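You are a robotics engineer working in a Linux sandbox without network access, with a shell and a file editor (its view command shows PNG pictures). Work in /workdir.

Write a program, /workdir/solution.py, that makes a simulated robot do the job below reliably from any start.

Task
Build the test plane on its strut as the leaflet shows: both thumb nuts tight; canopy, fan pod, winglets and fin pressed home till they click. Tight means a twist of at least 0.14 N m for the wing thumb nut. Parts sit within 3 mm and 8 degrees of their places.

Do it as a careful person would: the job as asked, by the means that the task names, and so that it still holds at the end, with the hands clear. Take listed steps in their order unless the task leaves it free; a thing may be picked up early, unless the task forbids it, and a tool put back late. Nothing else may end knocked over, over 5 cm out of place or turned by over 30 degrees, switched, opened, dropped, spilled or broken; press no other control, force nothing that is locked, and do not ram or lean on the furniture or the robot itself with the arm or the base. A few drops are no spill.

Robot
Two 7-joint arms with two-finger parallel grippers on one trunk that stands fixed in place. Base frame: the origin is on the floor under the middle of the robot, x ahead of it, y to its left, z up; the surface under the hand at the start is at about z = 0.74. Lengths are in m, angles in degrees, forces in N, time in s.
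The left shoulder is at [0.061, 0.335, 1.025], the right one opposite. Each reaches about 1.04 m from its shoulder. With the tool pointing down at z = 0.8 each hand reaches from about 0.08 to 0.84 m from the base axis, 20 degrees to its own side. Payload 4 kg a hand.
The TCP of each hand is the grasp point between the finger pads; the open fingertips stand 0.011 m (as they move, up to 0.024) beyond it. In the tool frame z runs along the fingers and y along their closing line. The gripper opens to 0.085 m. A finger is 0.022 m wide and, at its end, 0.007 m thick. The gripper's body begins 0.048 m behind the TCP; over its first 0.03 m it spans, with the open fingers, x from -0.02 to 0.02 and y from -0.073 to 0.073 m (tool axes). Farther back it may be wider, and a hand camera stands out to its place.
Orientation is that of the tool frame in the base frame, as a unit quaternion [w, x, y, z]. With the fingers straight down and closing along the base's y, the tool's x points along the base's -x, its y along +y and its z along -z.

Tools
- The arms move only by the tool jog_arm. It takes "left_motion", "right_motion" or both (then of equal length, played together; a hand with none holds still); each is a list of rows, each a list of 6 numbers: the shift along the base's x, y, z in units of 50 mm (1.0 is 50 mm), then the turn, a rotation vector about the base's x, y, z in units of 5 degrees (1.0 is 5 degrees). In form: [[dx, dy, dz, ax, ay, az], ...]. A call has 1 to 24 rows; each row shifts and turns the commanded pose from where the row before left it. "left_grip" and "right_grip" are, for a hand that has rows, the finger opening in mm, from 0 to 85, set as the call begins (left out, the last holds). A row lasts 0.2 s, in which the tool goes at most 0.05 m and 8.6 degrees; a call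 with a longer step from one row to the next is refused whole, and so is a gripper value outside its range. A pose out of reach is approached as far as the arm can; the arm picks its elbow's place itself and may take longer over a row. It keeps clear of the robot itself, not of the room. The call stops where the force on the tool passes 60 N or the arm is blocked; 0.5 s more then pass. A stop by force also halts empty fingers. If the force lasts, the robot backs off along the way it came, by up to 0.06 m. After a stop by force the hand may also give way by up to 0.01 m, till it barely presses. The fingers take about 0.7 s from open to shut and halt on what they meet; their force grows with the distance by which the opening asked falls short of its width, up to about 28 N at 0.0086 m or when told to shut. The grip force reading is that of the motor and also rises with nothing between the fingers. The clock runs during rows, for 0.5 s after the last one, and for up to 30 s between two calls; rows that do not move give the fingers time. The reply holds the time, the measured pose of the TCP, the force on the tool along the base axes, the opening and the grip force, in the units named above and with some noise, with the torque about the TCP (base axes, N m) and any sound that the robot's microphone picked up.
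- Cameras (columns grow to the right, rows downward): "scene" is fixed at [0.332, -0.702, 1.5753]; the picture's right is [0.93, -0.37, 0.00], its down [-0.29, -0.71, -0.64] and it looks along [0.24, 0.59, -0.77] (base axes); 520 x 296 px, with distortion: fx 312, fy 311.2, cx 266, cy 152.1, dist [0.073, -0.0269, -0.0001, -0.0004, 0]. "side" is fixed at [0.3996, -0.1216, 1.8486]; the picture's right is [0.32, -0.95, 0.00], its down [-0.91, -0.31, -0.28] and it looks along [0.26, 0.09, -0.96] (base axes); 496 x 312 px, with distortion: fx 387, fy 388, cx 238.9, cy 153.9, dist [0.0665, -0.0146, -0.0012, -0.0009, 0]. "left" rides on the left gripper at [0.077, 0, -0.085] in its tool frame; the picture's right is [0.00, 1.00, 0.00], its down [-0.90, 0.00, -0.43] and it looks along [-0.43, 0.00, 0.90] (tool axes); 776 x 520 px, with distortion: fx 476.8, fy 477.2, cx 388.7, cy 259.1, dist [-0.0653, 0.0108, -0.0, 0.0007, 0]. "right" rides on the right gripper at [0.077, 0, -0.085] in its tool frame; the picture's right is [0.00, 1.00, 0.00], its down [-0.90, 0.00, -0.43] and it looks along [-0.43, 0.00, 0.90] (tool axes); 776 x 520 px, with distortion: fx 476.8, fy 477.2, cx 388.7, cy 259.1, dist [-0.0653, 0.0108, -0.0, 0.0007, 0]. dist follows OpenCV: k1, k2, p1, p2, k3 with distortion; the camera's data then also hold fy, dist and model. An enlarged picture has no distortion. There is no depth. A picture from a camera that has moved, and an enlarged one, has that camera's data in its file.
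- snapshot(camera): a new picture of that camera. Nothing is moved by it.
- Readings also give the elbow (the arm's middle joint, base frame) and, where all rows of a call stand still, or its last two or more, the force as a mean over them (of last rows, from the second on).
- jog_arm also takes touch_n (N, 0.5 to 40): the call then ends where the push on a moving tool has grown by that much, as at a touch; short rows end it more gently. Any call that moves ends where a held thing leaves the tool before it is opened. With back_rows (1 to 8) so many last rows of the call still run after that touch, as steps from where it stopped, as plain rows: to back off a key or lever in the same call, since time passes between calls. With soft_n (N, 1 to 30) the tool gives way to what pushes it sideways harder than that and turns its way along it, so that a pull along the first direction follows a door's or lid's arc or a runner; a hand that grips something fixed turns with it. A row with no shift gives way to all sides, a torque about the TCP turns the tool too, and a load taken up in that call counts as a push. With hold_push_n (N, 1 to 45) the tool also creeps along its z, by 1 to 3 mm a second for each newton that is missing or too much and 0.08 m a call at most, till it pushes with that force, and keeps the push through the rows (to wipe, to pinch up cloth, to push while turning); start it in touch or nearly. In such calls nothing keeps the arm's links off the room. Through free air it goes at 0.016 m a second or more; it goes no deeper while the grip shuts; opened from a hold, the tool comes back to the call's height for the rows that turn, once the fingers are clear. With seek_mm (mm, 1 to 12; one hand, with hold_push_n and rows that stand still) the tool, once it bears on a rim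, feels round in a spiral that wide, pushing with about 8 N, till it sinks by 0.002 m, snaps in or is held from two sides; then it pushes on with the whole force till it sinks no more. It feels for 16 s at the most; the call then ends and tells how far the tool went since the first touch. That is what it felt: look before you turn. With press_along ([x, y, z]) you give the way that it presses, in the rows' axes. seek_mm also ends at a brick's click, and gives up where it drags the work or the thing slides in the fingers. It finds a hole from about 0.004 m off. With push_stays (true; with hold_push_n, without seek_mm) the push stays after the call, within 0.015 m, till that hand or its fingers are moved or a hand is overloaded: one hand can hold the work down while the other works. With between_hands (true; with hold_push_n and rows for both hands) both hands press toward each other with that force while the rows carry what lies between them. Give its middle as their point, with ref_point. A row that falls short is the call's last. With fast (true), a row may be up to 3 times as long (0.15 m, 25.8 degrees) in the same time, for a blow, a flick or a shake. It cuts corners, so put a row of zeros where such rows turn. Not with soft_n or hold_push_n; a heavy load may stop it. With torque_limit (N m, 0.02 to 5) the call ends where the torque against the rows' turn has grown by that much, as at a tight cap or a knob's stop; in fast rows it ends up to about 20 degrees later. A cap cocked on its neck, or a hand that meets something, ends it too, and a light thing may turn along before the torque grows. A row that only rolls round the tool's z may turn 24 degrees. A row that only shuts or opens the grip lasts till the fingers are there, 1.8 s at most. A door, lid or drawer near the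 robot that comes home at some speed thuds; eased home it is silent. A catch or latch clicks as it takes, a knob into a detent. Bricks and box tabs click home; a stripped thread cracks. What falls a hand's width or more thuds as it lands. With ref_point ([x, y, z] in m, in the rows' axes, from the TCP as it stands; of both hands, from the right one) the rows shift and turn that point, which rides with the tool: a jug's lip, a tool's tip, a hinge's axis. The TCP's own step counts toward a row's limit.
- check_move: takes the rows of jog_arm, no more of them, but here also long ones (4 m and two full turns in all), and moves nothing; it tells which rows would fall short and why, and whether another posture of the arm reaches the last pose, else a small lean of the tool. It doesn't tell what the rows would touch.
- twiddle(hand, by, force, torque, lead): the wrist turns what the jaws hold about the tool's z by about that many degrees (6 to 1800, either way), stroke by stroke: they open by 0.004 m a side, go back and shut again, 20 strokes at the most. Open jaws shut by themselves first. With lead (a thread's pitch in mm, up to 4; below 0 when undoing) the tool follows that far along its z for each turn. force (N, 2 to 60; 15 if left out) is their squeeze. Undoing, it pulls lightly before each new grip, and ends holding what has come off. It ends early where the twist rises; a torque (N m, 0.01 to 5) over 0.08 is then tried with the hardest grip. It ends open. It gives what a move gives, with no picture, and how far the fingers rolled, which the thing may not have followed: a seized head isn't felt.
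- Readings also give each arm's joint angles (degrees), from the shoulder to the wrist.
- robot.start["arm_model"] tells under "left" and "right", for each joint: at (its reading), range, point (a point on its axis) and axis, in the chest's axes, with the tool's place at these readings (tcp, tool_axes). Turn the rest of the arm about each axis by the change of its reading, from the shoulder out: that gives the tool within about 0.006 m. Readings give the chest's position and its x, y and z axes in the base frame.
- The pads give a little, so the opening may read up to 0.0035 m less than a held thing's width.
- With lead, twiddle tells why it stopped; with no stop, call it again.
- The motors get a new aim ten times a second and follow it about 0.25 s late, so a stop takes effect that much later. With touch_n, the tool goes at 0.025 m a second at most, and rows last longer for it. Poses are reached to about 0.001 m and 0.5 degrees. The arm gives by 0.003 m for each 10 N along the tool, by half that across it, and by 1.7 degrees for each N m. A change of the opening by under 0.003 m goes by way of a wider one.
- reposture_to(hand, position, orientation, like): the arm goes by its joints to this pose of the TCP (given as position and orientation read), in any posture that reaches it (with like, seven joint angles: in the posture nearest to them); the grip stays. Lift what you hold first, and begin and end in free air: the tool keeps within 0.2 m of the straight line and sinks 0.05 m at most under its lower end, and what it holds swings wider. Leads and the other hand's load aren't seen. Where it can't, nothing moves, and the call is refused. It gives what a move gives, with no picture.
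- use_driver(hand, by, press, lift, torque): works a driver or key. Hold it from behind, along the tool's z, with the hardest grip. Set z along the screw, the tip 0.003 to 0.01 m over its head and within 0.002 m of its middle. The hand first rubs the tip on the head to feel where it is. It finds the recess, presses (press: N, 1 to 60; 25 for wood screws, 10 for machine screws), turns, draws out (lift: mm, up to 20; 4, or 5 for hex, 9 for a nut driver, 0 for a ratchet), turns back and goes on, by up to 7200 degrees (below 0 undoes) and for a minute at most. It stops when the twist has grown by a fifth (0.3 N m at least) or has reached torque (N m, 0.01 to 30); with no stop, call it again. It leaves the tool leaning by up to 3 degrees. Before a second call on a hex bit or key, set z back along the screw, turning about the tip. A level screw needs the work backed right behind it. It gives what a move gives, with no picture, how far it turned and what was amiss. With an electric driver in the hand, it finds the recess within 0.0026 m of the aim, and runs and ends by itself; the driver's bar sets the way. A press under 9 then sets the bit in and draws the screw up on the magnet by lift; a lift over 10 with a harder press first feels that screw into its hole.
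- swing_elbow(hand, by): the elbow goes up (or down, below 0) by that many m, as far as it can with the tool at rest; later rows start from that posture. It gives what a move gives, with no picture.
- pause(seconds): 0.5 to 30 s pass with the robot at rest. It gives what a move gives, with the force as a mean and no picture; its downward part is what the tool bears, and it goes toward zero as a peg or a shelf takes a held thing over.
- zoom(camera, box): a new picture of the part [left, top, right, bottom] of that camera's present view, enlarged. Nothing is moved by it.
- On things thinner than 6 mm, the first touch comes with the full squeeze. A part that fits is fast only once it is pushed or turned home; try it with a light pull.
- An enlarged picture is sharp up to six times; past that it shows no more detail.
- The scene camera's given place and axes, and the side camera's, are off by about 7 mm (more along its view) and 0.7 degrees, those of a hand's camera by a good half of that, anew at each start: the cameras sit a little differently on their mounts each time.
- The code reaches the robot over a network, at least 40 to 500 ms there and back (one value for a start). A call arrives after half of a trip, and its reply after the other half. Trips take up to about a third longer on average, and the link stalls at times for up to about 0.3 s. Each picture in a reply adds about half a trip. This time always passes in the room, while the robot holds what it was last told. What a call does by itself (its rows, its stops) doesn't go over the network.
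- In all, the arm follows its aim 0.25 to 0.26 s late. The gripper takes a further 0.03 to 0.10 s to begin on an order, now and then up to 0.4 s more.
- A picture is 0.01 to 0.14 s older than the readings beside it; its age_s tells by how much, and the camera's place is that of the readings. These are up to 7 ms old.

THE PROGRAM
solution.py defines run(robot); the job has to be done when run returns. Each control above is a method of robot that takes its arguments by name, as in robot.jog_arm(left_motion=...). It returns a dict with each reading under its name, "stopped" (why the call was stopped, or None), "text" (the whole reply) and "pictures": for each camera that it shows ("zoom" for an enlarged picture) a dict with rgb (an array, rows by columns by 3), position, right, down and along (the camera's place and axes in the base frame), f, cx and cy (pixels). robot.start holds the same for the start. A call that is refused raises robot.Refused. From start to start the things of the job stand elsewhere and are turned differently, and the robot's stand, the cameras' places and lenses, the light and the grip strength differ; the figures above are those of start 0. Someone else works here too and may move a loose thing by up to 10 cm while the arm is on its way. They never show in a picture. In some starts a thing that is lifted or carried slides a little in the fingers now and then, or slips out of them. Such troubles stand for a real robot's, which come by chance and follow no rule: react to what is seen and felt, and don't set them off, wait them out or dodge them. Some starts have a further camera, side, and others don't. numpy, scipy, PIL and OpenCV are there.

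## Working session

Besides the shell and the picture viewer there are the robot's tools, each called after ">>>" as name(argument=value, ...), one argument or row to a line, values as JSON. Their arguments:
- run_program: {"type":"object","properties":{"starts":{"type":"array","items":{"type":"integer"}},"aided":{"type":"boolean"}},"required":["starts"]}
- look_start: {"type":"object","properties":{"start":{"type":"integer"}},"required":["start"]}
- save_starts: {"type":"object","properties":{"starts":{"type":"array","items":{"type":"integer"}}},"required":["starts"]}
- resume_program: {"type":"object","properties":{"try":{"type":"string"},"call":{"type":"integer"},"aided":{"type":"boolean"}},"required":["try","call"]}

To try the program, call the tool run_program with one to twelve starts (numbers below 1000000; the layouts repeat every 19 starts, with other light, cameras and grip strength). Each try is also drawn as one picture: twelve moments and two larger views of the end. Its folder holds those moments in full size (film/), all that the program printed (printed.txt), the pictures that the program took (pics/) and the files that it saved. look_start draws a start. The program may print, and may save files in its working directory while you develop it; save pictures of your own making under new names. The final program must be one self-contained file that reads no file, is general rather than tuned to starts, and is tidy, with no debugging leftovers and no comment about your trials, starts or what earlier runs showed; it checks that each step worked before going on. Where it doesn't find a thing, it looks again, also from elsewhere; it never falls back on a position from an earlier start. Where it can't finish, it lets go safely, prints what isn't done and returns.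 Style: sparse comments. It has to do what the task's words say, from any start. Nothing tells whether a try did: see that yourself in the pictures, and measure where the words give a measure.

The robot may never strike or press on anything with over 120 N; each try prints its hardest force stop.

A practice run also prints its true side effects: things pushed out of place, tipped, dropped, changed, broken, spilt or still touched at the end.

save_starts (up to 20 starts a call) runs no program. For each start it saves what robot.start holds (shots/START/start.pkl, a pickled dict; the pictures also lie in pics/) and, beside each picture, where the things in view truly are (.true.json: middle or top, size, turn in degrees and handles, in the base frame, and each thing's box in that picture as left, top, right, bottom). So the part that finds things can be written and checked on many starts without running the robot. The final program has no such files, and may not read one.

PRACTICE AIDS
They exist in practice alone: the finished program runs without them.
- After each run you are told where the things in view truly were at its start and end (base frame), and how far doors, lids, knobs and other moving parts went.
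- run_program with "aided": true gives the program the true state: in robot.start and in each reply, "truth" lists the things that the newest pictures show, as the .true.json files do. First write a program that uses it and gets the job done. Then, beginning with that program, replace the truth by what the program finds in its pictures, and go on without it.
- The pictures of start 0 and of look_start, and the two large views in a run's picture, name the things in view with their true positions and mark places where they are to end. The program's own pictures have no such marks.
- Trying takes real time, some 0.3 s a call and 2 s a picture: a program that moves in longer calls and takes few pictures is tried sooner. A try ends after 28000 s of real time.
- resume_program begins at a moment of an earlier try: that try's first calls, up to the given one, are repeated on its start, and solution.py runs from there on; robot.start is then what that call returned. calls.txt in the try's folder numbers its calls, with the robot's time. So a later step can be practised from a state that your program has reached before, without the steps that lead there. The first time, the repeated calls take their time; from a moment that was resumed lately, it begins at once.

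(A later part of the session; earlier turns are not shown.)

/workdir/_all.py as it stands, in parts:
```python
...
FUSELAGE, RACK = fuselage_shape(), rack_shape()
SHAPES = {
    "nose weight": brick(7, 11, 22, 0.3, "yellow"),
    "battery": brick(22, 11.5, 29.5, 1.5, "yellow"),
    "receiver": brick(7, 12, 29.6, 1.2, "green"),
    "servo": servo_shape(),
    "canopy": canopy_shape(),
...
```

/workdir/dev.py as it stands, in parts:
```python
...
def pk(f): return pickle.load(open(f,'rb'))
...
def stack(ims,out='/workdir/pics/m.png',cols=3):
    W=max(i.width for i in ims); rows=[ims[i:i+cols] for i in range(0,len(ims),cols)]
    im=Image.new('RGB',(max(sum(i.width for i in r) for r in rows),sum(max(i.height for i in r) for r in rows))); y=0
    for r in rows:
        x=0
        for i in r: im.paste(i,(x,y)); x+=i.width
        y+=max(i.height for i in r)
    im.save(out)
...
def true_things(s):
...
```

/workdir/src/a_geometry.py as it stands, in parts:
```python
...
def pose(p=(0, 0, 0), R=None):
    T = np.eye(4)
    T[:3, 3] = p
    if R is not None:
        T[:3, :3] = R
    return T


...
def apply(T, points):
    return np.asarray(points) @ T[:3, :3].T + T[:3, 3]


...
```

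```bash
cd /workdir && cat src/c_vision.py
```

```text
# ------------------------------------------------------------------ vision

# Log ratios red/green and green/blue against the mat, with their spreads.
COLOURS = {"mat": (0, 0, 0.07, 0.06), "white": (0.33, 0.02, 0.06, 0.05), "dark": (0.3, -0.03, 0.07, 0.06),
           "wood": (0.4, 0.21, 0.05, 0.06), "navy": (0.12, -0.3, 0.14, 0.08), "green": (-0.33, 0.32, 0.17, 0.09),
           "red": (1.35, 0.09, 0.3, 0.09), "orange": (0.98, 0.62, 0.14, 0.16), "yellow": (0.45, 0.85, 0.13, 0.24)}
CODE = {name: i for i, name in enumerate(COLOURS)}
ALIKE = np.eye(len(COLOURS))
ALIKE[CODE["navy"], CODE["dark"]] = ALIKE[CODE["white"], CODE["dark"]] = ALIKE[CODE["wood"], CODE["white"]] = 0.4
BLANK = 255


class View:
    """A picture with its camera; `mount` is the correction to the camera's stated pose."""

    def __init__(self, picture, mount, blockers=()):
        axes = np.array([picture["right"], picture["down"], picture["along"]]).T
        self.stated = pose(picture["position"], Rotation.from_matrix(axes).as_matrix())
        self.f = np.array([picture["f"], picture.get("fy", picture["f"])])
        self.c = np.array([picture["cx"], picture["cy"]])
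        self.dist = np.array(picture.get("dist", np.zeros(5)), float)
        self.rgb = picture["rgb"]
        self.size = np.array(self.rgb.shape[1::-1])
        self.mount, self.blockers = mount, list(blockers)
        self.nudge = np.zeros(3)
        self._tones = {}

    @property
    def T(self):
        return shifted(self.stated @ self.mount, self.nudge)

    def project(self, points):
        q = apply(inv(self.T), points)
        n = q[..., :2] / np.maximum(q[..., 2:], 1e-3)
        x, y = np.clip(n[..., 0], -2, 2), np.clip(n[..., 1], -2, 2)
        k1, k2, p1, p2 = self.dist[:4]
        r2 = x * x + y * y
        k = 1 + k1 * np.minimum(r2, 1.5) + k2 * np.minimum(r2, 1.5) ** 2
        return np.stack([x * k + 2 * p1 * x * y + p2 * (r2 + 2 * x * x),
                         y * k + 2 * p2 * x * y + p1 * (r2 + 2 * y * y)], -1) * self.f + self.c

    def on_level(self, pixels, z):
        K = np.array([[self.f[0], 0, self.c[0]], [0, self.f[1], self.c[1]], [0, 0, 1]])
        n = cv2.undistortPoints(np.array(pixels, float).reshape(-1, 1, 2), K, self.dist)[:, 0]
        T = self.T
        rays = np.c_[n, np.ones(len(n))] @ T[:3, :3].T
        return T[:3, 3] + rays * ((z - T[2, 3]) / np.minimum(rays[:, 2], -1e-3))[:, None]

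    def inside(self, pixels, border=2):
        return np.all((pixels >= border) & (pixels < self.size - 1 - border), axis=-1)

    def hidden(self, points, others=()):
        hidden = ~self.inside(self.project(points))
        for shape, T in self.blockers + list(others):
            back = inv(T)
            hidden |= shape.hides(apply(back, points), apply(back, self.T[:3, 3]), 0.3 * MM)
        return hidden

    def tones(self, blur):
        """Log brightness and two colour contrasts, which shadows change little."""
        if blur not in self._tones:
            logs = np.log(cv2.GaussianBlur(self.rgb.astype(np.float32), (0, 0), blur) + 40)
            mix = np.array([[0.33, 0.33, 0.33], [1.0, -1.0, 0], [0.5, 0.5, -1.0]], np.float32)
            self._tones[blur] = logs @ mix.T
        return self._tones[blur]

    def colours(self):
        logs = np.log(cv2.GaussianBlur(self.rgb.astype(np.float32), (0, 0), 0.6) + 8)
        teal = (logs[..., 1] - logs[..., 0] > 0.15) & (np.abs(logs[..., 1] - logs[..., 2]) < 0.22)
        logs -= np.median(logs[teal], axis=0) if teal.mean() > 0.02 else np.log([85, 120, 118])
        a, b = logs[..., 0] - logs[..., 1], logs[..., 1] - logs[..., 2]
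        codes = np.argmin([((a - a0) / sa) ** 2 + ((b - b0) / sb) ** 2 + 2 * np.log(sa * sb)
                           for a0, b0, sa, sb in COLOURS.values()], axis=0).astype(np.uint8)
        plain = (codes == CODE["white"]) | (codes == CODE["dark"])
        codes[plain] = np.where(logs.mean(2) > 0, CODE["white"], CODE["dark"])[plain]
        return codes

    def paint(self, shape, T, canvas, origin=0):
        """Draws the shape's solids in their colour codes, the nearer over the farther."""
        eye = apply(inv(T), self.T[:3, 3])
        pixels = (8 * (self.project(apply(T, shape.corners)) - origin)).astype(np.int32)
        pieces = zip(shape.solids, np.split(pixels, np.cumsum([len(s.corners) for s in shape.solids])))
        for solid, corners in sorted(pieces, key=lambda piece: -norm(piece[0].corners.mean(0) - eye)):
            cv2.fillConvexPoly(canvas, cv2.convexHull(corners), CODE[solid.colour], shift=3)
        return canvas

    def uncovered(self, others):
        """The pixels that are hidden neither by the fingers nor by the other things."""
        canvas = np.full(self.rgb.shape[:2], BLANK, np.uint8)
        for shape, T in self.blockers:
            self.paint(shape, T, canvas)
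        canvas = cv2.erode(canvas, np.ones((19, 19)))
        for shape, T in others:
            if apply(inv(self.T), T[:3, 3])[2] > 0:
                self.paint(shape, T, canvas)
        return cv2.erode(canvas, np.ones((5, 5))) == BLANK

    def patch(self, shape, T, free):
        """The shape drawn, the picture's colours and the free pixels, cut out with a border; and the cut's corner."""
        pixels = self.project(apply(T, shape.corners))
        border = int(6 * MM * self.f[0] / norm(T[:3, 3] - self.T[:3, 3])) + 1
        x0, y0 = low = np.clip(pixels.min(0) - border, 0, self.size).astype(int)
        x1, y1 = np.clip(pixels.max(0) + border + 1, 0, self.size).astype(int)
        drawn = np.full((y1 - y0, x1 - x0), BLANK, np.uint8)
        if drawn.size:
            self.paint(shape, T, drawn, low)
        return drawn, self.colours[y0:y1, x0:x1], free[y0:y1, x0:x1], low, border


def likeness(sights, shape, T):
    """How well the colours in (view, free pixels) pairs agree with the shape, 0 to 1, and the area seen of it."""
    codes = [CODE[s.colour] for s in shape.solids]
    right = area = spilt = 0
    for view, free in sights:
        drawn, colours, free, _, border = view.patch(shape, T, free)
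        inner = (drawn != BLANK) & free
        if inner.any():
            around = cv2.blur((drawn != BLANK).astype(np.float32), (2 * border - 1,) * 2) > 0.001
            pixel = (norm(T[:3, 3] - view.T[:3, 3]) / view.f[0]) ** 2
            right += ALIKE[drawn[inner], colours[inner]].sum() * pixel
            area += inner.sum() * pixel
            spilt += np.isin(colours[around & free & ~inner], codes).sum() * pixel
    return right / (area + spilt + 20 * MM ** 2), area


def blobs(view, free, colours, height):
    """Connected patches of the colours: their areas, and their middles on the level of `height`."""
    mask = (np.isin(view.colours, [CODE[c] for c in colours]) & free).astype(np.uint8)
    mask = cv2.morphologyEx(cv2.morphologyEx(mask, cv2.MORPH_CLOSE, np.ones((3, 3))), cv2.MORPH_OPEN, np.ones((3, 3)))
    _, _, stats, middles = cv2.connectedComponentsWithStats(mask)
    if len(middles) < 2:
        return []
    points = view.on_level(middles[1:], height)
    return list(zip(stats[1:, cv2.CC_STAT_AREA] * (norm(points - view.T[:3, 3]) / view.f[0]) ** 2, points))


def onto_blob(view, free, shape, T, colours, point):
    """Slides the shape over the table until what is visible of its colours has its middle at the point."""
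    for _ in range(3):
        drawn, _, clear, origin, _ = view.patch(shape, T, free)
        rows, columns = np.nonzero(np.isin(drawn, [CODE[c] for c in colours]) & clear)
        if not len(rows):
            break
        shift = point - view.on_level(origin + [columns.mean(), rows.mean()], point[2])[0]
        T = shifted(T, shift)
        if norm(shift) < 3 * MM:
            break
    return T


def find_edges(view, shape, T, reach, others=()):
    """For the shape's visible edge points: the picture's edge nearest to each, across the edge."""
    eye = view.T[:3, 3]
    seen = shape.seen_edges(apply(inv(T), eye))
    seen = seen[~view.hidden(apply(T, shape.at[seen]), others)]
    at, along = apply(T, shape.at[seen]), shape.along[seen] @ T[:3, :3].T
    pixels = view.project(at)
    tangent = view.project(at + 0.1 * MM * along) - pixels
    scale = view.f[0] / norm(apply(T, shape.middle) - eye)
    keep = norm(tangent) > 0.025 * MM * scale
    seen, at, pixels, tangent = seen[keep], at[keep], pixels[keep], unit(tangent[keep])
    if len(at) < 3:
        return None
    normal = tangent[:, ::-1] * [1, -1]
    span = max(reach * scale, 2.0)
    blur = 0.7 if span < 8 else 1.2 if span < 20 else 2.4
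    step = max(0.5, span / 16)
    offsets = np.arange(-int(span / step) - 2, int(span / step) + 3) * step
    profile = 0
    for slide in (-1.5, 0, 1.5):
        grid = ((pixels + slide * blur * tangent)[:, None] + offsets[:, None] * normal[:, None]).astype(np.float32)
        profile = profile + cv2.remap(view.tones(blur), grid[..., 0], grid[..., 1], cv2.INTER_LINEAR,
                                      borderMode=cv2.BORDER_REPLICATE) / 3
    slope = norm(profile[:, 2:] - profile[:, :-2]) / (2 * step) * blur
    before, middle, after = slope[:, :-2], slope[:, 1:-1], slope[:, 2:]
    offsets = offsets[2:-2]
    merit = np.where((middle >= before) & (middle > after), np.sqrt(middle), 0) * np.exp(-0.7 * (offsets / span) ** 2)
    best = np.arange(len(at)), merit.argmax(1)
    bend = before[best] - 2 * middle[best] + after[best]
    offset = offsets[best[1]] + step * np.clip(0.5 * (before[best] - after[best]) / np.minimum(bend, -1e-9), -1, 1)
    strength = np.where(merit[best] > 0, np.clip((middle[best] - 0.006) / 0.03, 0, 1), 0)
    return dict(seen=seen, at=at, pixels=pixels, normal=normal, offset=offset, strength=strength, scale=scale)


class Fit:
    def __init__(self, T, score, count, spread):
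        self.T, self.score, self.count, self.spread = T, score, count, spread


def fit_edges(views, shape, T, slack, reaches, others=(), mount_slack=None, nudge=0.0):
    """Moves the shape onto the edges in the views. `slack` holds, column by column, the shifts and turns
    (m, rad) that may be expected. With `mount_slack`, the camera's mount is fitted as well."""
    slack = np.diag(slack) if np.ndim(slack) == 1 else slack
    k = slack.shape[1]
    total = np.zeros(k + 6 + 3 * len(views))
    for reach in reaches:
        found = [find_edges(v, shape, T, reach * MM, others) for v in views]
        centre = apply(T, shape.middle)
        rows = []
        for i, (view, e) in enumerate(zip(views, found)):
            if e is None:
                continue
            C = view.T
            J = np.stack([((view.project(e["at"] + 1e-4 * a) - e["pixels"]) * e["normal"]).sum(1) for a in np.eye(3)], 1)
            J /= 1e-4 * e["scale"]
            A = np.zeros((len(J), len(total)))
            A[:, :k] = np.c_[J, np.cross(e["at"] - centre, J)] @ slack
            if mount_slack is not None:
                A[:, k:k + 6] = -np.c_[J @ C[:3, :3], np.cross(e["at"] - C[:3, 3], J) @ C[:3, :3]] * mount_slack
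            A[:, k + 6 + 3 * i:k + 9 + 3 * i] = -J * nudge
            rows.append(np.c_[A, e["offset"] / e["scale"], e["strength"]])
        if not rows:
            return Fit(T, 0.0, 0, np.inf)
        rows = np.vstack(rows)
        A, r, strength = rows[:, :-2], rows[:, -2], rows[:, -1]
        step = np.zeros(len(total))
        for width in np.array([0.8, 0.5, 0.35, 0.3, 0.3]) * reach * MM:
            w = strength / (1 + ((r - A @ step) / width) ** 2) ** 2 / max(2 * width, 0.6 * MM) ** 2
            H = A.T @ (A * w[:, None]) + np.eye(len(total))
            step = np.linalg.solve(H, A.T @ (w * r) - total)
        total += step
        move = slack @ step[:k]
        T = pose(centre + move[:3], Rotation.from_rotvec(move[3:]).as_matrix()) @ shifted(T, -centre)
        if mount_slack is not None:
            move = step[k:k + 6] * mount_slack
            views[0].mount[:] = views[0].mount @ pose(move[:3], Rotation.from_rotvec(move[3:]).as_matrix())
        for i, view in enumerate(views):
            view.nudge = view.nudge + nudge * step[k + 6 + 3 * i:k + 9 + 3 * i]
    score = np.mean(np.minimum(1, 2 * strength) * np.exp(-0.5 * ((r - A @ step) / (0.4 * MM)) ** 2))
    spread = np.sqrt(np.diag(slack @ np.linalg.inv(H)[:k, :k] @ slack.T))
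    return Fit(T, score, len(r), spread)
```

```bash
cd /workdir && cat src/d_hand.py
```

```text
# ------------------------------------------------------------------ motion

class Trouble(Exception):
    """A step did not work; it may be tried again."""


STILL = [0.0] * 6
TRAVEL_Z = 0.97


def rows_between(A, B, speed=48 * MM):
    shift, spin = B[:3, 3] - A[:3, 3], rotvec(B[:3, :3] @ A[:3, :3].T)
    if norm(shift) < 1e-5 and norm(spin) < 0.01:
        return []
    n = int(np.ceil(max(norm(shift) / speed, norm(spin) / 8.4)))
    return [[float(v) for v in np.r_[shift / n / 0.05, spin / n / 5]]] * n


class Hand:
    """One arm with its gripper and camera. `aim` follows the commanded pose of the tool."""
    UPPER, FORE, WRIST = 0.4210, 0.3145, 0.3095

    def __init__(self, robot, side, start):
        self.robot, self.side = robot, side
        model = start["arm_model"][side]
        joints = apply(pose(start["chest position"], np.array(start["chest axes"]).T), model["point"])
        self.mirror = -np.sign(model["axis"][0][2])
        self.shoulder = np.r_[joints[0, :2], joints[1, 2]]
        self.home = pose(self.shoulder + [0.24, 0, 0.03], UPRIGHT)
        self.mount = np.eye(4)
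        self.lens = View(start["pictures"][side], self.mount)
        self.heard = []
        self.take(robot.start)
        self.aim = self.at

    def wrist(self, T):
        return T[:3, 3] - self.WRIST * T[:3, 2]

    def spare(self, T):
        """By how much the arm could stretch further at this pose."""
        return self.UPPER + self.FORE - norm(self.wrist(T) - self.shoulder)

    def posture(self, T):
        """Joint angles for the pose with the elbow up, or None."""
        x, y, z = self.wrist(T) - self.shoulder
        a, b, c = self.UPPER, self.FORE, np.sqrt(x * x + y * y + z * z)
        if not 0.3 < c < a + b:
            return None
        heading = np.degrees(np.arctan2(y, x))
        lean = np.degrees(np.arccos(z / c) - np.arccos((a * a + c * c - b * b) / (2 * a * c)))
        bend = 180 - np.degrees(np.arccos((a * a + b * b - c * c) / (2 * a * b)))
        M = turn(EY, -lean - bend) @ turn(EZ, -heading) @ T[:3, :3]
        wrist = np.degrees([np.arctan2(M[1, 2], M[0, 2]), np.arccos(M[2, 2]), np.arctan2(-M[2, 1], M[2, 0])])
        if abs(wrist[0]) > 110 or not 12 < wrist[1] < 113 or abs(wrist[2]) > 145:
            return None
        return np.r_[-heading, lean, 0, bend, wrist] * np.resize([self.mirror, 1], 7)

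    def within_reach(self, T, spare=6 * MM):
        """The pose, drawn towards the shoulder as far as the arm's length demands."""
        arm = self.wrist(T) - self.shoulder
        room = np.sqrt(max((self.UPPER + self.FORE - spare) ** 2 - arm[2] ** 2, 0))
        return shifted(T, np.r_[arm[:2] * min(room / norm(arm[:2]) - 1, 0), 0])

    def overhead(self, T):
        return self.within_reach(shifted(T, EZ * max(TRAVEL_Z - T[2, 3], 0)), 20 * MM)

    def take(self, reply):
        self.reply = reply
        w, x, y, z = reply[self.side + "_orientation"]
        self.at = pose(reply[self.side + "_position"], Rotation.from_quat([x, y, z, w]).as_matrix())
        self.opening = reply[self.side + "_grip_width"] / MM
        self.joints = np.array(reply[self.side + "_joint angles"])
        self.force = np.array(reply[self.side + "_ft_force"])
        self.heard += [line[7:] for line in reply["text"].splitlines() if line.startswith("heard: ")]
        return reply

    def jog(self, rows, grip=None, **options):
        for i in range(0, len(rows), 24):
            options[self.side + "_motion"] = rows[i:i + 24]
            if grip is not None:
                options[self.side + "_grip"] = float(np.clip(grip, 0, 85))
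            if self.take(self.robot.jog_arm(**options))["stopped"]:
                break

    def follow(self, legs, grip=None, rest=2, **options):
        """Goes through (pose, step length) pairs on straight lines; tells whether it got to the last."""
        poses = [self.aim] + [T for T, _ in legs]
        rows = [row for A, (B, speed) in zip(poses, legs) for row in rows_between(A, B, speed)]
        self.jog(rows + [STILL] * max(rest, not rows), grip, **options)
        distance, angle = apart(self.at, poses[-1])
        arrived = not self.reply["stopped"] and distance < 4 * MM and angle < 2.5
        if arrived and "out of reach" not in self.reply["text"]:
            self.aim = poses[-1].copy()
            if norm(self.force) < 3:
                self.aim[:3, 3] += 0.2 * (self.at - self.aim)[:3, 3]
                self.aim[:3, :3] = turn(rotvec(self.at[:3, :3] @ self.aim[:3, :3].T), 0.2) @ self.aim[:3, :3]
        else:
            self.aim = self.at
        return arrived

    def line(self, T, speed=25 * MM, **options):
        return self.follow([(T, speed)], **options)

    def grip(self, opening):
        self.jog([STILL], opening)

    def reposture(self, T):
        x, y, z, w = Rotation.from_matrix(T[:3, :3]).as_quat()
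        like = {} if self.posture(T) is None else {"like": self.posture(T).tolist()}
        try:
            self.take(self.robot.reposture_to(hand=self.side, position=T[:3, 3].tolist(), orientation=[w, x, y, z], **like))
        except self.robot.Refused as error:
            raise Trouble(f"the {self.side} arm finds no way") from error
        self.aim = self.at

    def crossing(self, A, B):
        """Poses from A to B, turning the way round that keeps the last joint within its range."""
        x, y, z, w = Rotation.from_matrix(B[:3, :3] @ A[:3, :3].T).as_quat()
        yaw = np.degrees(2 * np.arctan2(z, w))
        lean = rotvec(turn(EZ, -yaw) @ B[:3, :3] @ A[:3, :3].T)
        arm_a, arm_b, goal = self.wrist(A) - self.shoulder, self.wrist(B) - self.shoulder, self.posture(B)
        expected = np.degrees(np.arctan2(arm_b[1], arm_b[0]) - np.arctan2(arm_a[1], arm_a[0]))
        if goal is not None:
            now = self.posture(A)
            expected -= self.mirror * (goal[6] - (self.joints if now is None else now)[6])
        yaw += 360 * np.round((expected - yaw) / 360)
        n = int(np.ceil(max(1, norm(B[:3, 3] - A[:3, 3]) / 0.044, np.hypot(yaw, norm(lean)) / 8.2)))
        return [self.within_reach(pose(A[:3, 3] + u * (B - A)[:3, 3], turn(EZ, u * yaw) @ turn(lean, u) @ A[:3, :3]))
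                for u in np.arange(1, n + 1) / n]

    def travel(self, way_in, way_out=(), grip=None):
        """Leaves by one list of poses, crosses at the travelling height and comes in by another."""
        start, end = self.overhead(([self.aim] + list(way_out))[-1]), self.overhead(way_in[0])
        legs = [(T, 15 * MM) for T in way_out] + [(start, 35 * MM)] + [(T, 48 * MM) for T in self.crossing(start, end)]
        descent = [(T, 30 * MM) for T in way_in]
        if self.follow(legs + descent, grip):
            return
        if self.reply["stopped"] or self.at[2, 3] < TRAVEL_Z - 0.05:
            raise Trouble(f"the {self.side} hand was stopped on its way")
        self.reposture(end)
        if not self.follow(descent):
            raise Trouble(f"the {self.side} hand does not get there")

    def picture(self, target=None, radius=0.0):
        """A view of the hand's camera, enlarged around the target if there is one."""
        if target is None:
            picture = self.robot.snapshot(camera=self.side)["pictures"][self.side]
        else:
            lens = self.lens
            lens.stated = self.at @ CAMERA_IN_TOOL
            share = radius * lens.f[0] / norm(target - lens.T[:3, 3]) / (lens.size[1] / 2)
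            half = lens.size / 2 * np.clip(share, 0.25, 1)
            centre = np.clip(lens.project(target), half, lens.size - half)
            reply = self.robot.zoom(camera=self.side, box=[int(v) for v in np.r_[centre - half, centre + half]])
            picture = reply["pictures"]["zoom"]
        view = View(picture, self.mount)
        view.tool = self.at
        view.blockers = [(gripper(round(self.opening), False), self.at)]
        return view

    def viewpoint(self, target, distance, yaw, lean=0):
        """A pose from which the camera looks at the target, leaning outwards as far as needed."""
        outwards = unit(np.cross(target - self.shoulder, EZ))
        for more in range(0, 61, 5):
            R = turn(outwards, more) @ turn(EZ, yaw) @ UPRIGHT @ turn(EY, lean)
            T = pose(target - R @ apply(CAMERA_IN_TOOL, EZ * distance), R)
            if self.spare(T) > 0.03 and self.posture(T) is not None and self.posture(self.overhead(T)) is not None:
                return T
        return None
```

```bash
cd /workdir && cat dev.py exp_lib2.py e7.py mk.sh mont.py; nproc; free -g
```

```text
import glob,pickle,sys,time
from PIL import Image, ImageDraw
def load(upto='z'):
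    g={}
    src=''.join(open(f).read() for f in sorted(glob.glob('/workdir/src/*.py')) if f.split('/')[-1][0]<=upto)
    open('/workdir/_all.py','w').write(src)
load()
from _all import *
def pk(f): return pickle.load(open(f,'rb'))
def overlay(view,items,crop=True,size=600,others=(),gain=1.3):
    pts=[]
    for shape,T in items:
        s=shape.seen_edges(apply(inv(T),view.T[:3,3])); X=apply(T,shape.at[s]); X=X[~view.hidden(X,others)]
        pts.append(view.project(X))
    pts=np.vstack(pts)
    if crop and len(pts): lo=np.maximum(pts.min(0)-12,0).astype(int); hi=np.minimum(pts.max(0)+12,view.size).astype(int)
    else: lo=np.zeros(2,int); hi=view.size
    sc=size/max(hi-lo)
    im=Image.fromarray(np.clip(view.rgb[lo[1]:hi[1],lo[0]:hi[0]]*gain,0,255).astype(np.uint8)).resize(tuple(((hi-lo)*sc).astype(int)),Image.BICUBIC)
    d=ImageDraw.Draw(im)
    for p in (pts-lo+0.5)*sc-0.5: d.rectangle([p[0]-0.5,p[1]-0.5,p[0]+0.5,p[1]+0.5],fill=(255,0,255))
    return im
def stack(ims,out='/workdir/pics/m.png',cols=3):
    W=max(i.width for i in ims); rows=[ims[i:i+cols] for i in range(0,len(ims),cols)]
    im=Image.new('RGB',(max(sum(i.width for i in r) for r in rows),sum(max(i.height for i in r) for r in rows))); y=0
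    for r in rows:
        x=0
        for i in r: im.paste(i,(x,y)); x+=i.width
        y+=max(i.height for i in r)
    im.save(out)
def desc(T): return f"{np.round(T[:3,3]*1000,2)} ypr {np.round(Rotation.from_matrix(T[:3,:3]).as_euler('ZYX',degrees=True),2)}"
def rect(view,T,ra,rb,res=0.1,grid=5,gain=1.3):
    """picture rectified on the xy plane of pose T (mm)"""
    A=np.arange(ra[0],ra[1],res); B=np.arange(rb[1],rb[0],-res)
    X=np.stack(np.broadcast_arrays(A[None,:],B[:,None],0.),-1)*MM
    uv=view.project(apply(T,X)).astype(np.float32)
    im=Image.fromarray(np.clip(cv2.remap(view.rgb,uv[...,0],uv[...,1],cv2.INTER_CUBIC)*gain,0,255).astype(np.uint8))
    d=ImageDraw.Draw(im)
    for g in np.arange(np.ceil(ra[0]/grid),ra[1]/grid)*grid:
        x=(g-ra[0])/res; d.text((x-3,0),f'{g:.0f}',fill=(255,255,0))
        for h in np.arange(np.ceil(rb[0]/grid),rb[1]/grid)*grid:
            y=(rb[1]-h)/res; d.line([x-2,y,x+2,y],fill=(255,0,255)); d.line([x,y-2,x,y+2],fill=(255,0,255))
    for h in np.arange(np.ceil(rb[0]/grid),rb[1]/grid)*grid: d.text((0,(rb[1]-h)/res-5),f'{h:.0f}',fill=(255,255,0))
    return im
def fit_dims(build,P,groups,reach=1.0,free=None,prior=1.5):
    """one Gauss-Newton step on the dimensions P; groups: (views,T)"""
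    from scipy.spatial import cKDTree
    shape=build(**P); keys=[k for k in P if free is None or k in free]
    D=[]
    for k in keys:
        s2=build(**{**P,k:P[k]+0.02})
        key=lambda s:np.c_[s.at*1000,3*np.abs(s.along),2*(s.n1+s.n2)]
        j=cKDTree(key(s2)).query(key(shape))[1]
        d=(s2.at[j]-shape.at); d-=s2.along[j]*(d*s2.along[j]).sum(1)[:,None]; d/=0.02
        d[norm(d)>3*MM]=0; D.append(d)
    rows=[]; n=len(keys); ng=len(groups)
    for gi,(views,T,slack) in enumerate(groups):
        for v in views:
            e=find_edges(v,shape,T,reach*MM)
            if e is None: continue
            J=np.stack([((v.project(e["at"]+1e-4*a)-e["pixels"])*e["normal"]).sum(1) for a in np.eye(3)],1)/1e-4/e['scale']
            A=np.zeros((len(J),n+6*ng))
            A[:,:n]=np.stack([((d[e['seen']]@T[:3,:3].T)*J).sum(1) for d in D],1)*prior
            A[:,n+6*gi:n+6*gi+6]=np.c_[J,np.cross(e['at']-T[:3,3],J)]*slack
            rows.append(np.c_[A,e['offset']/e['scale'],e['strength']])
    rows=np.vstack(rows); A,r,s=rows[:,:-2],rows[:,-2],rows[:,-1]; step=np.zeros(A.shape[1])
    for width in np.array([.8,.5,.35,.3,.3])*reach*MM:
        w=s/(1+((r-A@step)/width)**2)**2/(0.5*MM)**2
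        step=np.linalg.solve(A.T@(A*w[:,None])+np.eye(len(step)),A.T@(w*r))
    return {**P,**{k:round(float(P[k]+prior*step[i]),2) for i,k in enumerate(keys)}}
def fingers(pic):
    R=Rotation.from_quat(np.roll(pic['quat'],-1)).as_matrix()
    return [(FING,pose(pic['tcp'],R))]
FING=Shape([box(15,(39,60),(-60,14)),box(15,(-60,-39),(-60,14))])
import json
NAMES={'nose weight':'nose weight','flight battery':'battery','receiver':'receiver','tail servo':'servo','main wing':'wing','tailplane':'tailplane','aerial':'aerial','canopy':'canopy','fan pod':'fan pod','tail fin':'fin','wing thumb nut':'thumb nut','winglet':'winglet'}
def load_views(folder,pat='*'):
    mounts={'left':np.eye(4),'right':np.eye(4)}; V={}
    for f in sorted(glob.glob(f'{folder}/{pat}.pkl')):
        n=f.split('/')[-1][:-4]
        if not n.startswith(('left','right')): continue
        d=pk(f); v=View(d,mounts[n.split('_')[0]]); v.tool=d['tool']; v.blockers=[(gripper(round(d['opening']),False),d['tool'])]; V[n]=v
    return V
def true_things(s):
    best=[]
    for f in glob.glob(f'/workdir/shots/{s%19}/pics/*.true.json'):
        t=json.load(open(f))['things']
        if len(t)>len(best): best=t
    out=[]
    for t in best:
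        if t['name'] in NAMES:
            n=NAMES[t['name']]; R=turn(EZ,t['yaw']+180); out.append((n,pose(np.array(t['centre'])-R@SHAPES[n].middle,R),t['tilt']))
    fin=[t for t in best if 'fin' in t['name']][0]['centre']
    return out,pose([fin[0]+0.04,fin[1]+0.278,0.82],turn(EZ,90))

import pickle,os
from PIL import Image
def keep(view,name,**extra):
    d=dict(rgb=view.rgb,position=view.stated[:3,3],right=view.stated[:3,0],down=view.stated[:3,1],along=view.stated[:3,2],f=view.f[0],fy=view.f[1],cx=view.c[0],cy=view.c[1],dist=view.dist,mount=view.mount.copy(),tool=view.tool,**extra)
    pickle.dump(d,open(name+'.pkl','wb')); Image.fromarray(view.rgb).save(name+'.jpg',quality=92); return view
def desc(T): return f"{np.round(T[:3,3]*1000,1)} {np.round(Rotation.from_matrix(T[:3,:3]).as_euler('ZYX',degrees=True),1)}"
def say(h,tag):
    r=h.reply; ex=[l for l in r['text'].split('\n') if not l.startswith(('left_','right_','chest','t:','left j','right j'))]
    ex=[l.replace("the commanded pose now lies on the row's line, as far along as the tool got",'').replace('the force on the tool changed by as much as was asked','TOUCH') for l in ex]
    print(tag,h.side[0],r['t'],desc(h.at),'d',np.round((h.at-h.aim)[:3,3]*1000,1),'F',h.force,'w',round(h.opening,1),'J3,7',h.joints[[2,6]].round(),'elb',r[h.side+'_elbow'][1],ex)
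def run(robot):
    H=[Hand(robot,s,robot.start) for s in ('right','left')]
    pickle.dump({k:v for k,v in robot.start.items()},open('start.pkl','wb'))
    fin=[t for t in robot.start['truth'] if 'fin' in t['name']][0]['centre']
    F=np.array([fin[0]+0.04,fin[1]+0.278,0.82])
    for h in H:
        h.reposture(h.viewpoint(np.array([0.62,h.shoulder[1]*0.8,TABLE_Z]),0.5,0,25.4)); say(h,'lookout')
        keep(h.picture(),h.side+'_top0',opening=h.opening)
    H[1].travel([H[1].home]); say(H[1],'home')
    for h,s in zip(H,(-1,1)):
        h.travel([h.viewpoint(np.array([0.62,min(F[1]+s*0.3,F[1]+0.58-0.2),TABLE_Z]),0.42,0,20)]); say(h,'top')
        keep(h.picture(),h.side+'_top1',opening=h.opening)
        arm=F-h.shoulder; az=np.degrees(np.arctan2(arm[1],arm[0]))
        for i,(yaw,d) in enumerate(((-125,0.3),(-45,0.19),(45,0.3),(125,0.19))):
            T=h.viewpoint(F,d,az+yaw)
            if T is None: print('none'); continue
            h.travel([T]); say(h,'cal'); keep(h.picture(),h.side+f'_cal{i}',opening=h.opening)
        h.travel([h.home]); say(h,'home')
#!/bin/bash
cd /workdir; cat src/*.py "$@" > solution.py; python3 -c "import solution"; date
import sys
from PIL import Image, ImageDraw
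out=sys.argv[1]; cols=int(sys.argv[2]); sc=float(sys.argv[3]); fs=sys.argv[4:]
ims=[Image.open(f).convert('RGB') for f in fs]
W=int(max(i.width for i in ims)*sc); H=int(max(i.height for i in ims)*sc)
im=Image.new('RGB',(W*cols,H*((len(fs)+cols-1)//cols)))
for n,(a,f) in enumerate(zip(ims,fs)):
    a=a.resize((int(a.width*sc),int(a.height*sc)),Image.LANCZOS)
    ImageDraw.Draw(a).text((3,3),f.split('/')[-1],fill=(255,255,0))
    im.paste(a,(n%cols*W,n//cols*H))
im.save(out)
2
               total        used        free      shared  buff/cache   available
Mem:               3           0           3           0           0           3
Swap:              0           0           0
```

View /workdir/start0/pics/000_scene.png

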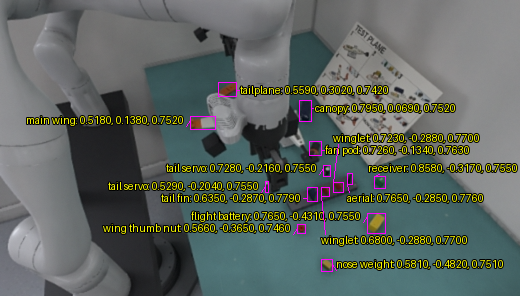

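```bash
cd /workdir && ls runs runs/018_start2 shots shots/0 shots/0/pics && python3 mont.py pics/m.png 4 0.62 runs/018_start2/*.jpg
```

```text
runs:
002_start1
003_start0
004_start0
005_start0
006_start0
007_start0
008_start7
009_start7
010_start7
011_start7
012_start7
013_start7
014_start7
015_start7
016_start7
017_start7
018_start12
018_start2
018_start5
018_start8

runs/018_start2:
calls.txt
film
film.png
left_cal0.jpg
left_cal0.pkl
left_cal1.jpg
left_cal1.pkl
left_cal2.jpg
left_cal2.pkl
left_cal3.jpg
left_cal3.pkl
left_top0.jpg
left_top0.pkl
left_top1.jpg
left_top1.pkl
pics
printed.txt
right_cal0.jpg
right_cal0.pkl
right_cal1.jpg
right_cal1.pkl
right_cal2.jpg
right_cal2.pkl
right_cal3.jpg
right_cal3.pkl
right_top0.jpg
right_top0.pkl
right_top1.jpg
right_top1.pkl
solution.py
start.pkl

shots:
0
1
10
11
12
13
14
15
16
17
18
2
3
4
5
6
7
8
9

shots/0:
pics
start.pkl

shots/0/pics:
000_left.json
000_left.png
000_left.true.json
000_right.json
000_right.png
000_right.true.json
000_scene.json
000_scene.png
000_scene.true.json
000_side.json
000_side.png
000_side.true.json
```

View /workdir/pics/m.png

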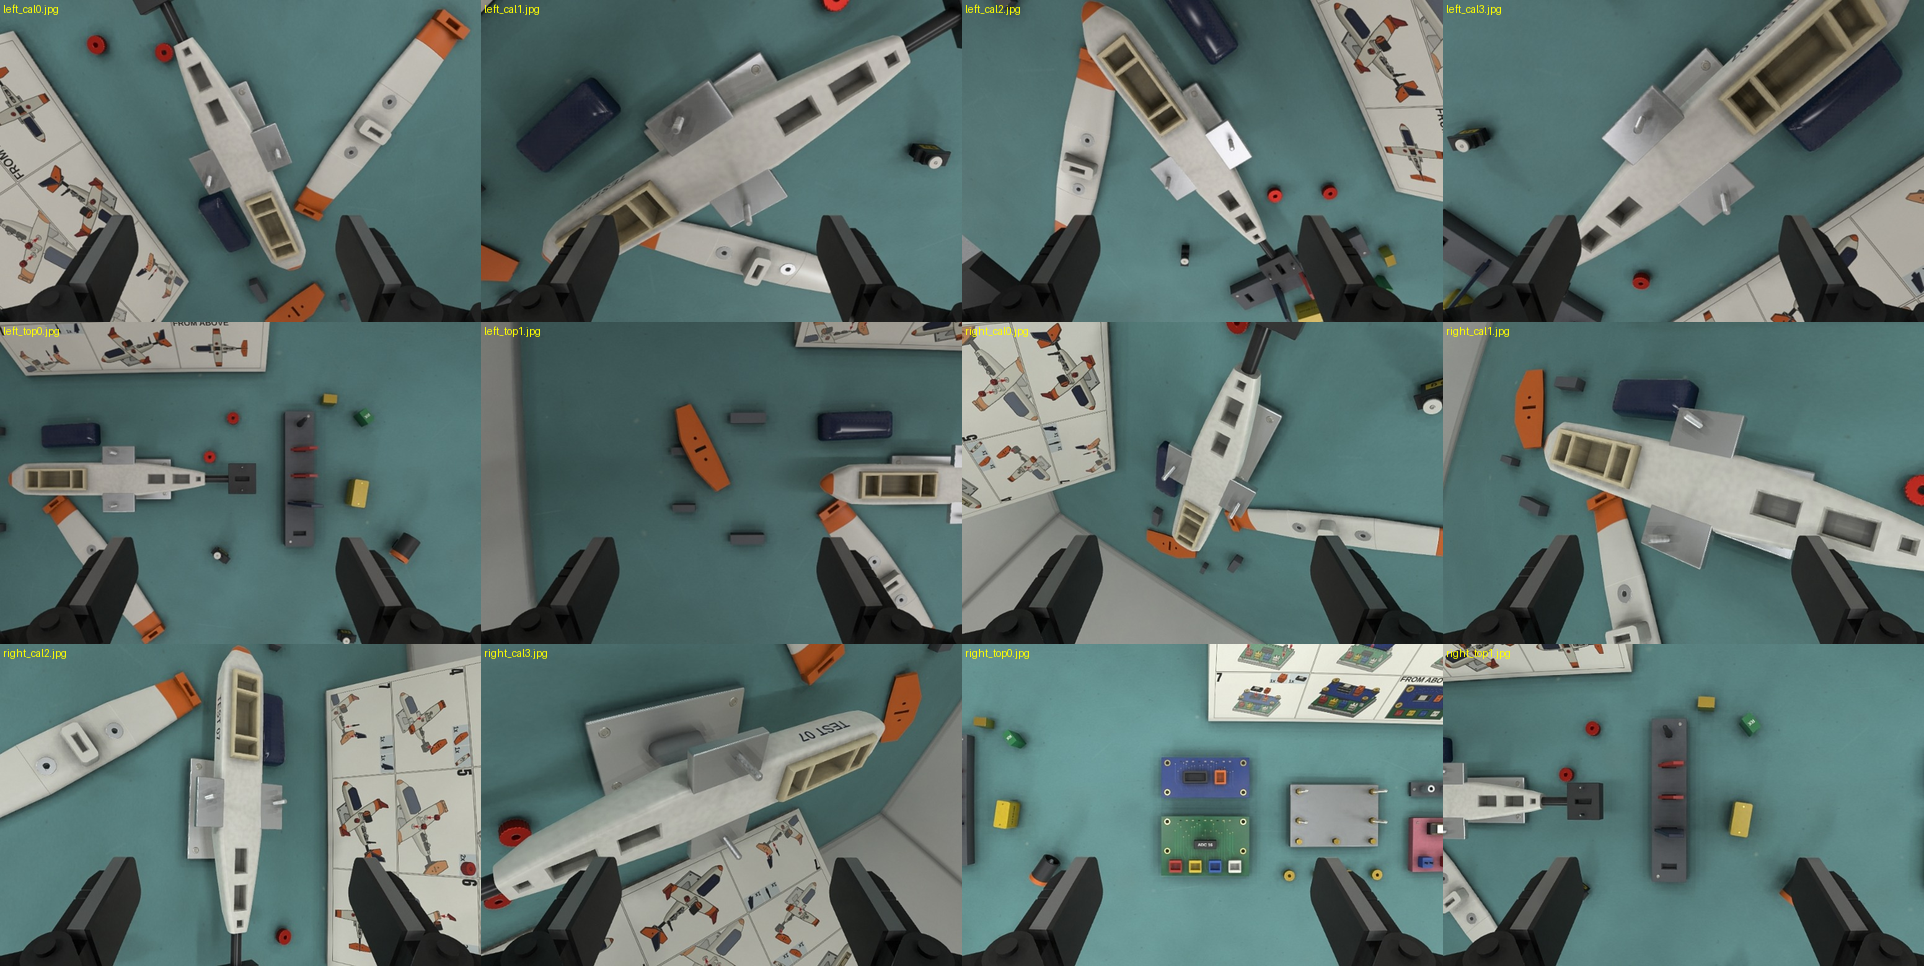

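```bash
cd /workdir && cat > lay.py <<'E'
from dev import *
ims=[]
COL={'white':(230,230,230),'dark':(40,40,40),'wood':(200,180,120),'navy':(30,30,140),'green':(0,160,0),'red':(220,0,0),'orange':(255,130,0),'yellow':(230,200,0)}
for s in range(19):
    parts,F=true_things(s)
    st=pk(f'shots/{s}/start.pkl')
    sc=400
    im=Image.new('RGB',(480,270),(90,150,150)); d=ImageDraw.Draw(im)
    P=lambda p:np.c_[(F[1,3]+0.6-p[:,1])*sc,(0.96-p[:,0])*sc]
    for sh,T in [(SHAPES[n],T) for n,T,t in parts]+[(FUSELAGE,F)]:
        for so in sh.solids:
            q=cv2.convexHull(P(apply(T,so.corners)).astype(np.float32))[:,0]
            d.polygon([tuple(x) for x in q],fill=COL[so.colour])
    for n,T,t in parts:
        if t>2: d.text(tuple(P(T[None,:3,3])[0]),f'{t:.0f}',fill=(255,0,255))
    for side in('left','right'):
        m=st['arm_model'][side]; J=apply(pose(st['chest position'],np.array(st['chest axes']).T),m['point']); c=P(J[:1])[0]
        r=0.735*sc; d.ellipse([c[0]-r,c[1]-r,c[0]+r,c[1]+r],outline=(255,255,0))
    d.text((2,2),f'{s} F={F[0,3]:.3f},{F[1,3]:.3f} n={len(parts)} shz={J[1,2]:.3f}',fill=(0,0,0))
    ims.append(im)
stack(ims,cols=4)
E
python3 lay.py; cat shots/0/pics/000_side.true.json | head -c 1200
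```

```text
{"time_s": 0.0, "things": [{"name": "nose weight", "centre": [0.581, -0.482, 0.751], "size": [0.014, 0.022, 0.022], "yaw": 27.0, "tilt": 0, "foot_top_z": [0.74, 0.762], "box": [381, 241, 393, 248]}, {"name": "flight battery", "centre": [0.765, -0.431, 0.755], "size": [0.044, 0.023, 0.03], "yaw": -153.0, "tilt": 0, "foot_top_z": [0.74, 0.77], "box": [375, 167, 390, 185]}, {"name": "receiver", "centre": [0.858, -0.317, 0.755], "size": [0.014, 0.024, 0.03], "yaw": -164.0, "tilt": 0, "foot_top_z": [0.74, 0.77], "box": [347, 131, 357, 138]}, {"name": "tail servo", "centre": [0.728, -0.216, 0.755], "size": [0.032, 0.012, 0.03], "yaw": 81.0, "tilt": 0, "foot_top_z": [0.74, 0.77], "box": [301, 160, 313, 169]}, {"name": "tail servo", "centre": [0.529, -0.204, 0.755], "size": [0.032, 0.012, 0.03], "yaw": -107.0, "tilt": 0, "foot_top_z": [0.74, 0.77], "box": [277, 224, 289, 235]}, {"name": "main wing", "centre": [0.518, 0.138, 0.752], "size": [0.058, 0.294, 0.023], "yaw": -100.0, "tilt": 0, "foot_top_z": [0.74, 0.763], "box": [132, 148, 200, 245]}, {"name": "tailplane", "centre": [0.559, 0.302, 0.742], "size": [0.04, 0.124, 0.005], "yaw": -66.0, "tilt": 0, "foot_top_z": [0.74, 0.745], "box": 
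```

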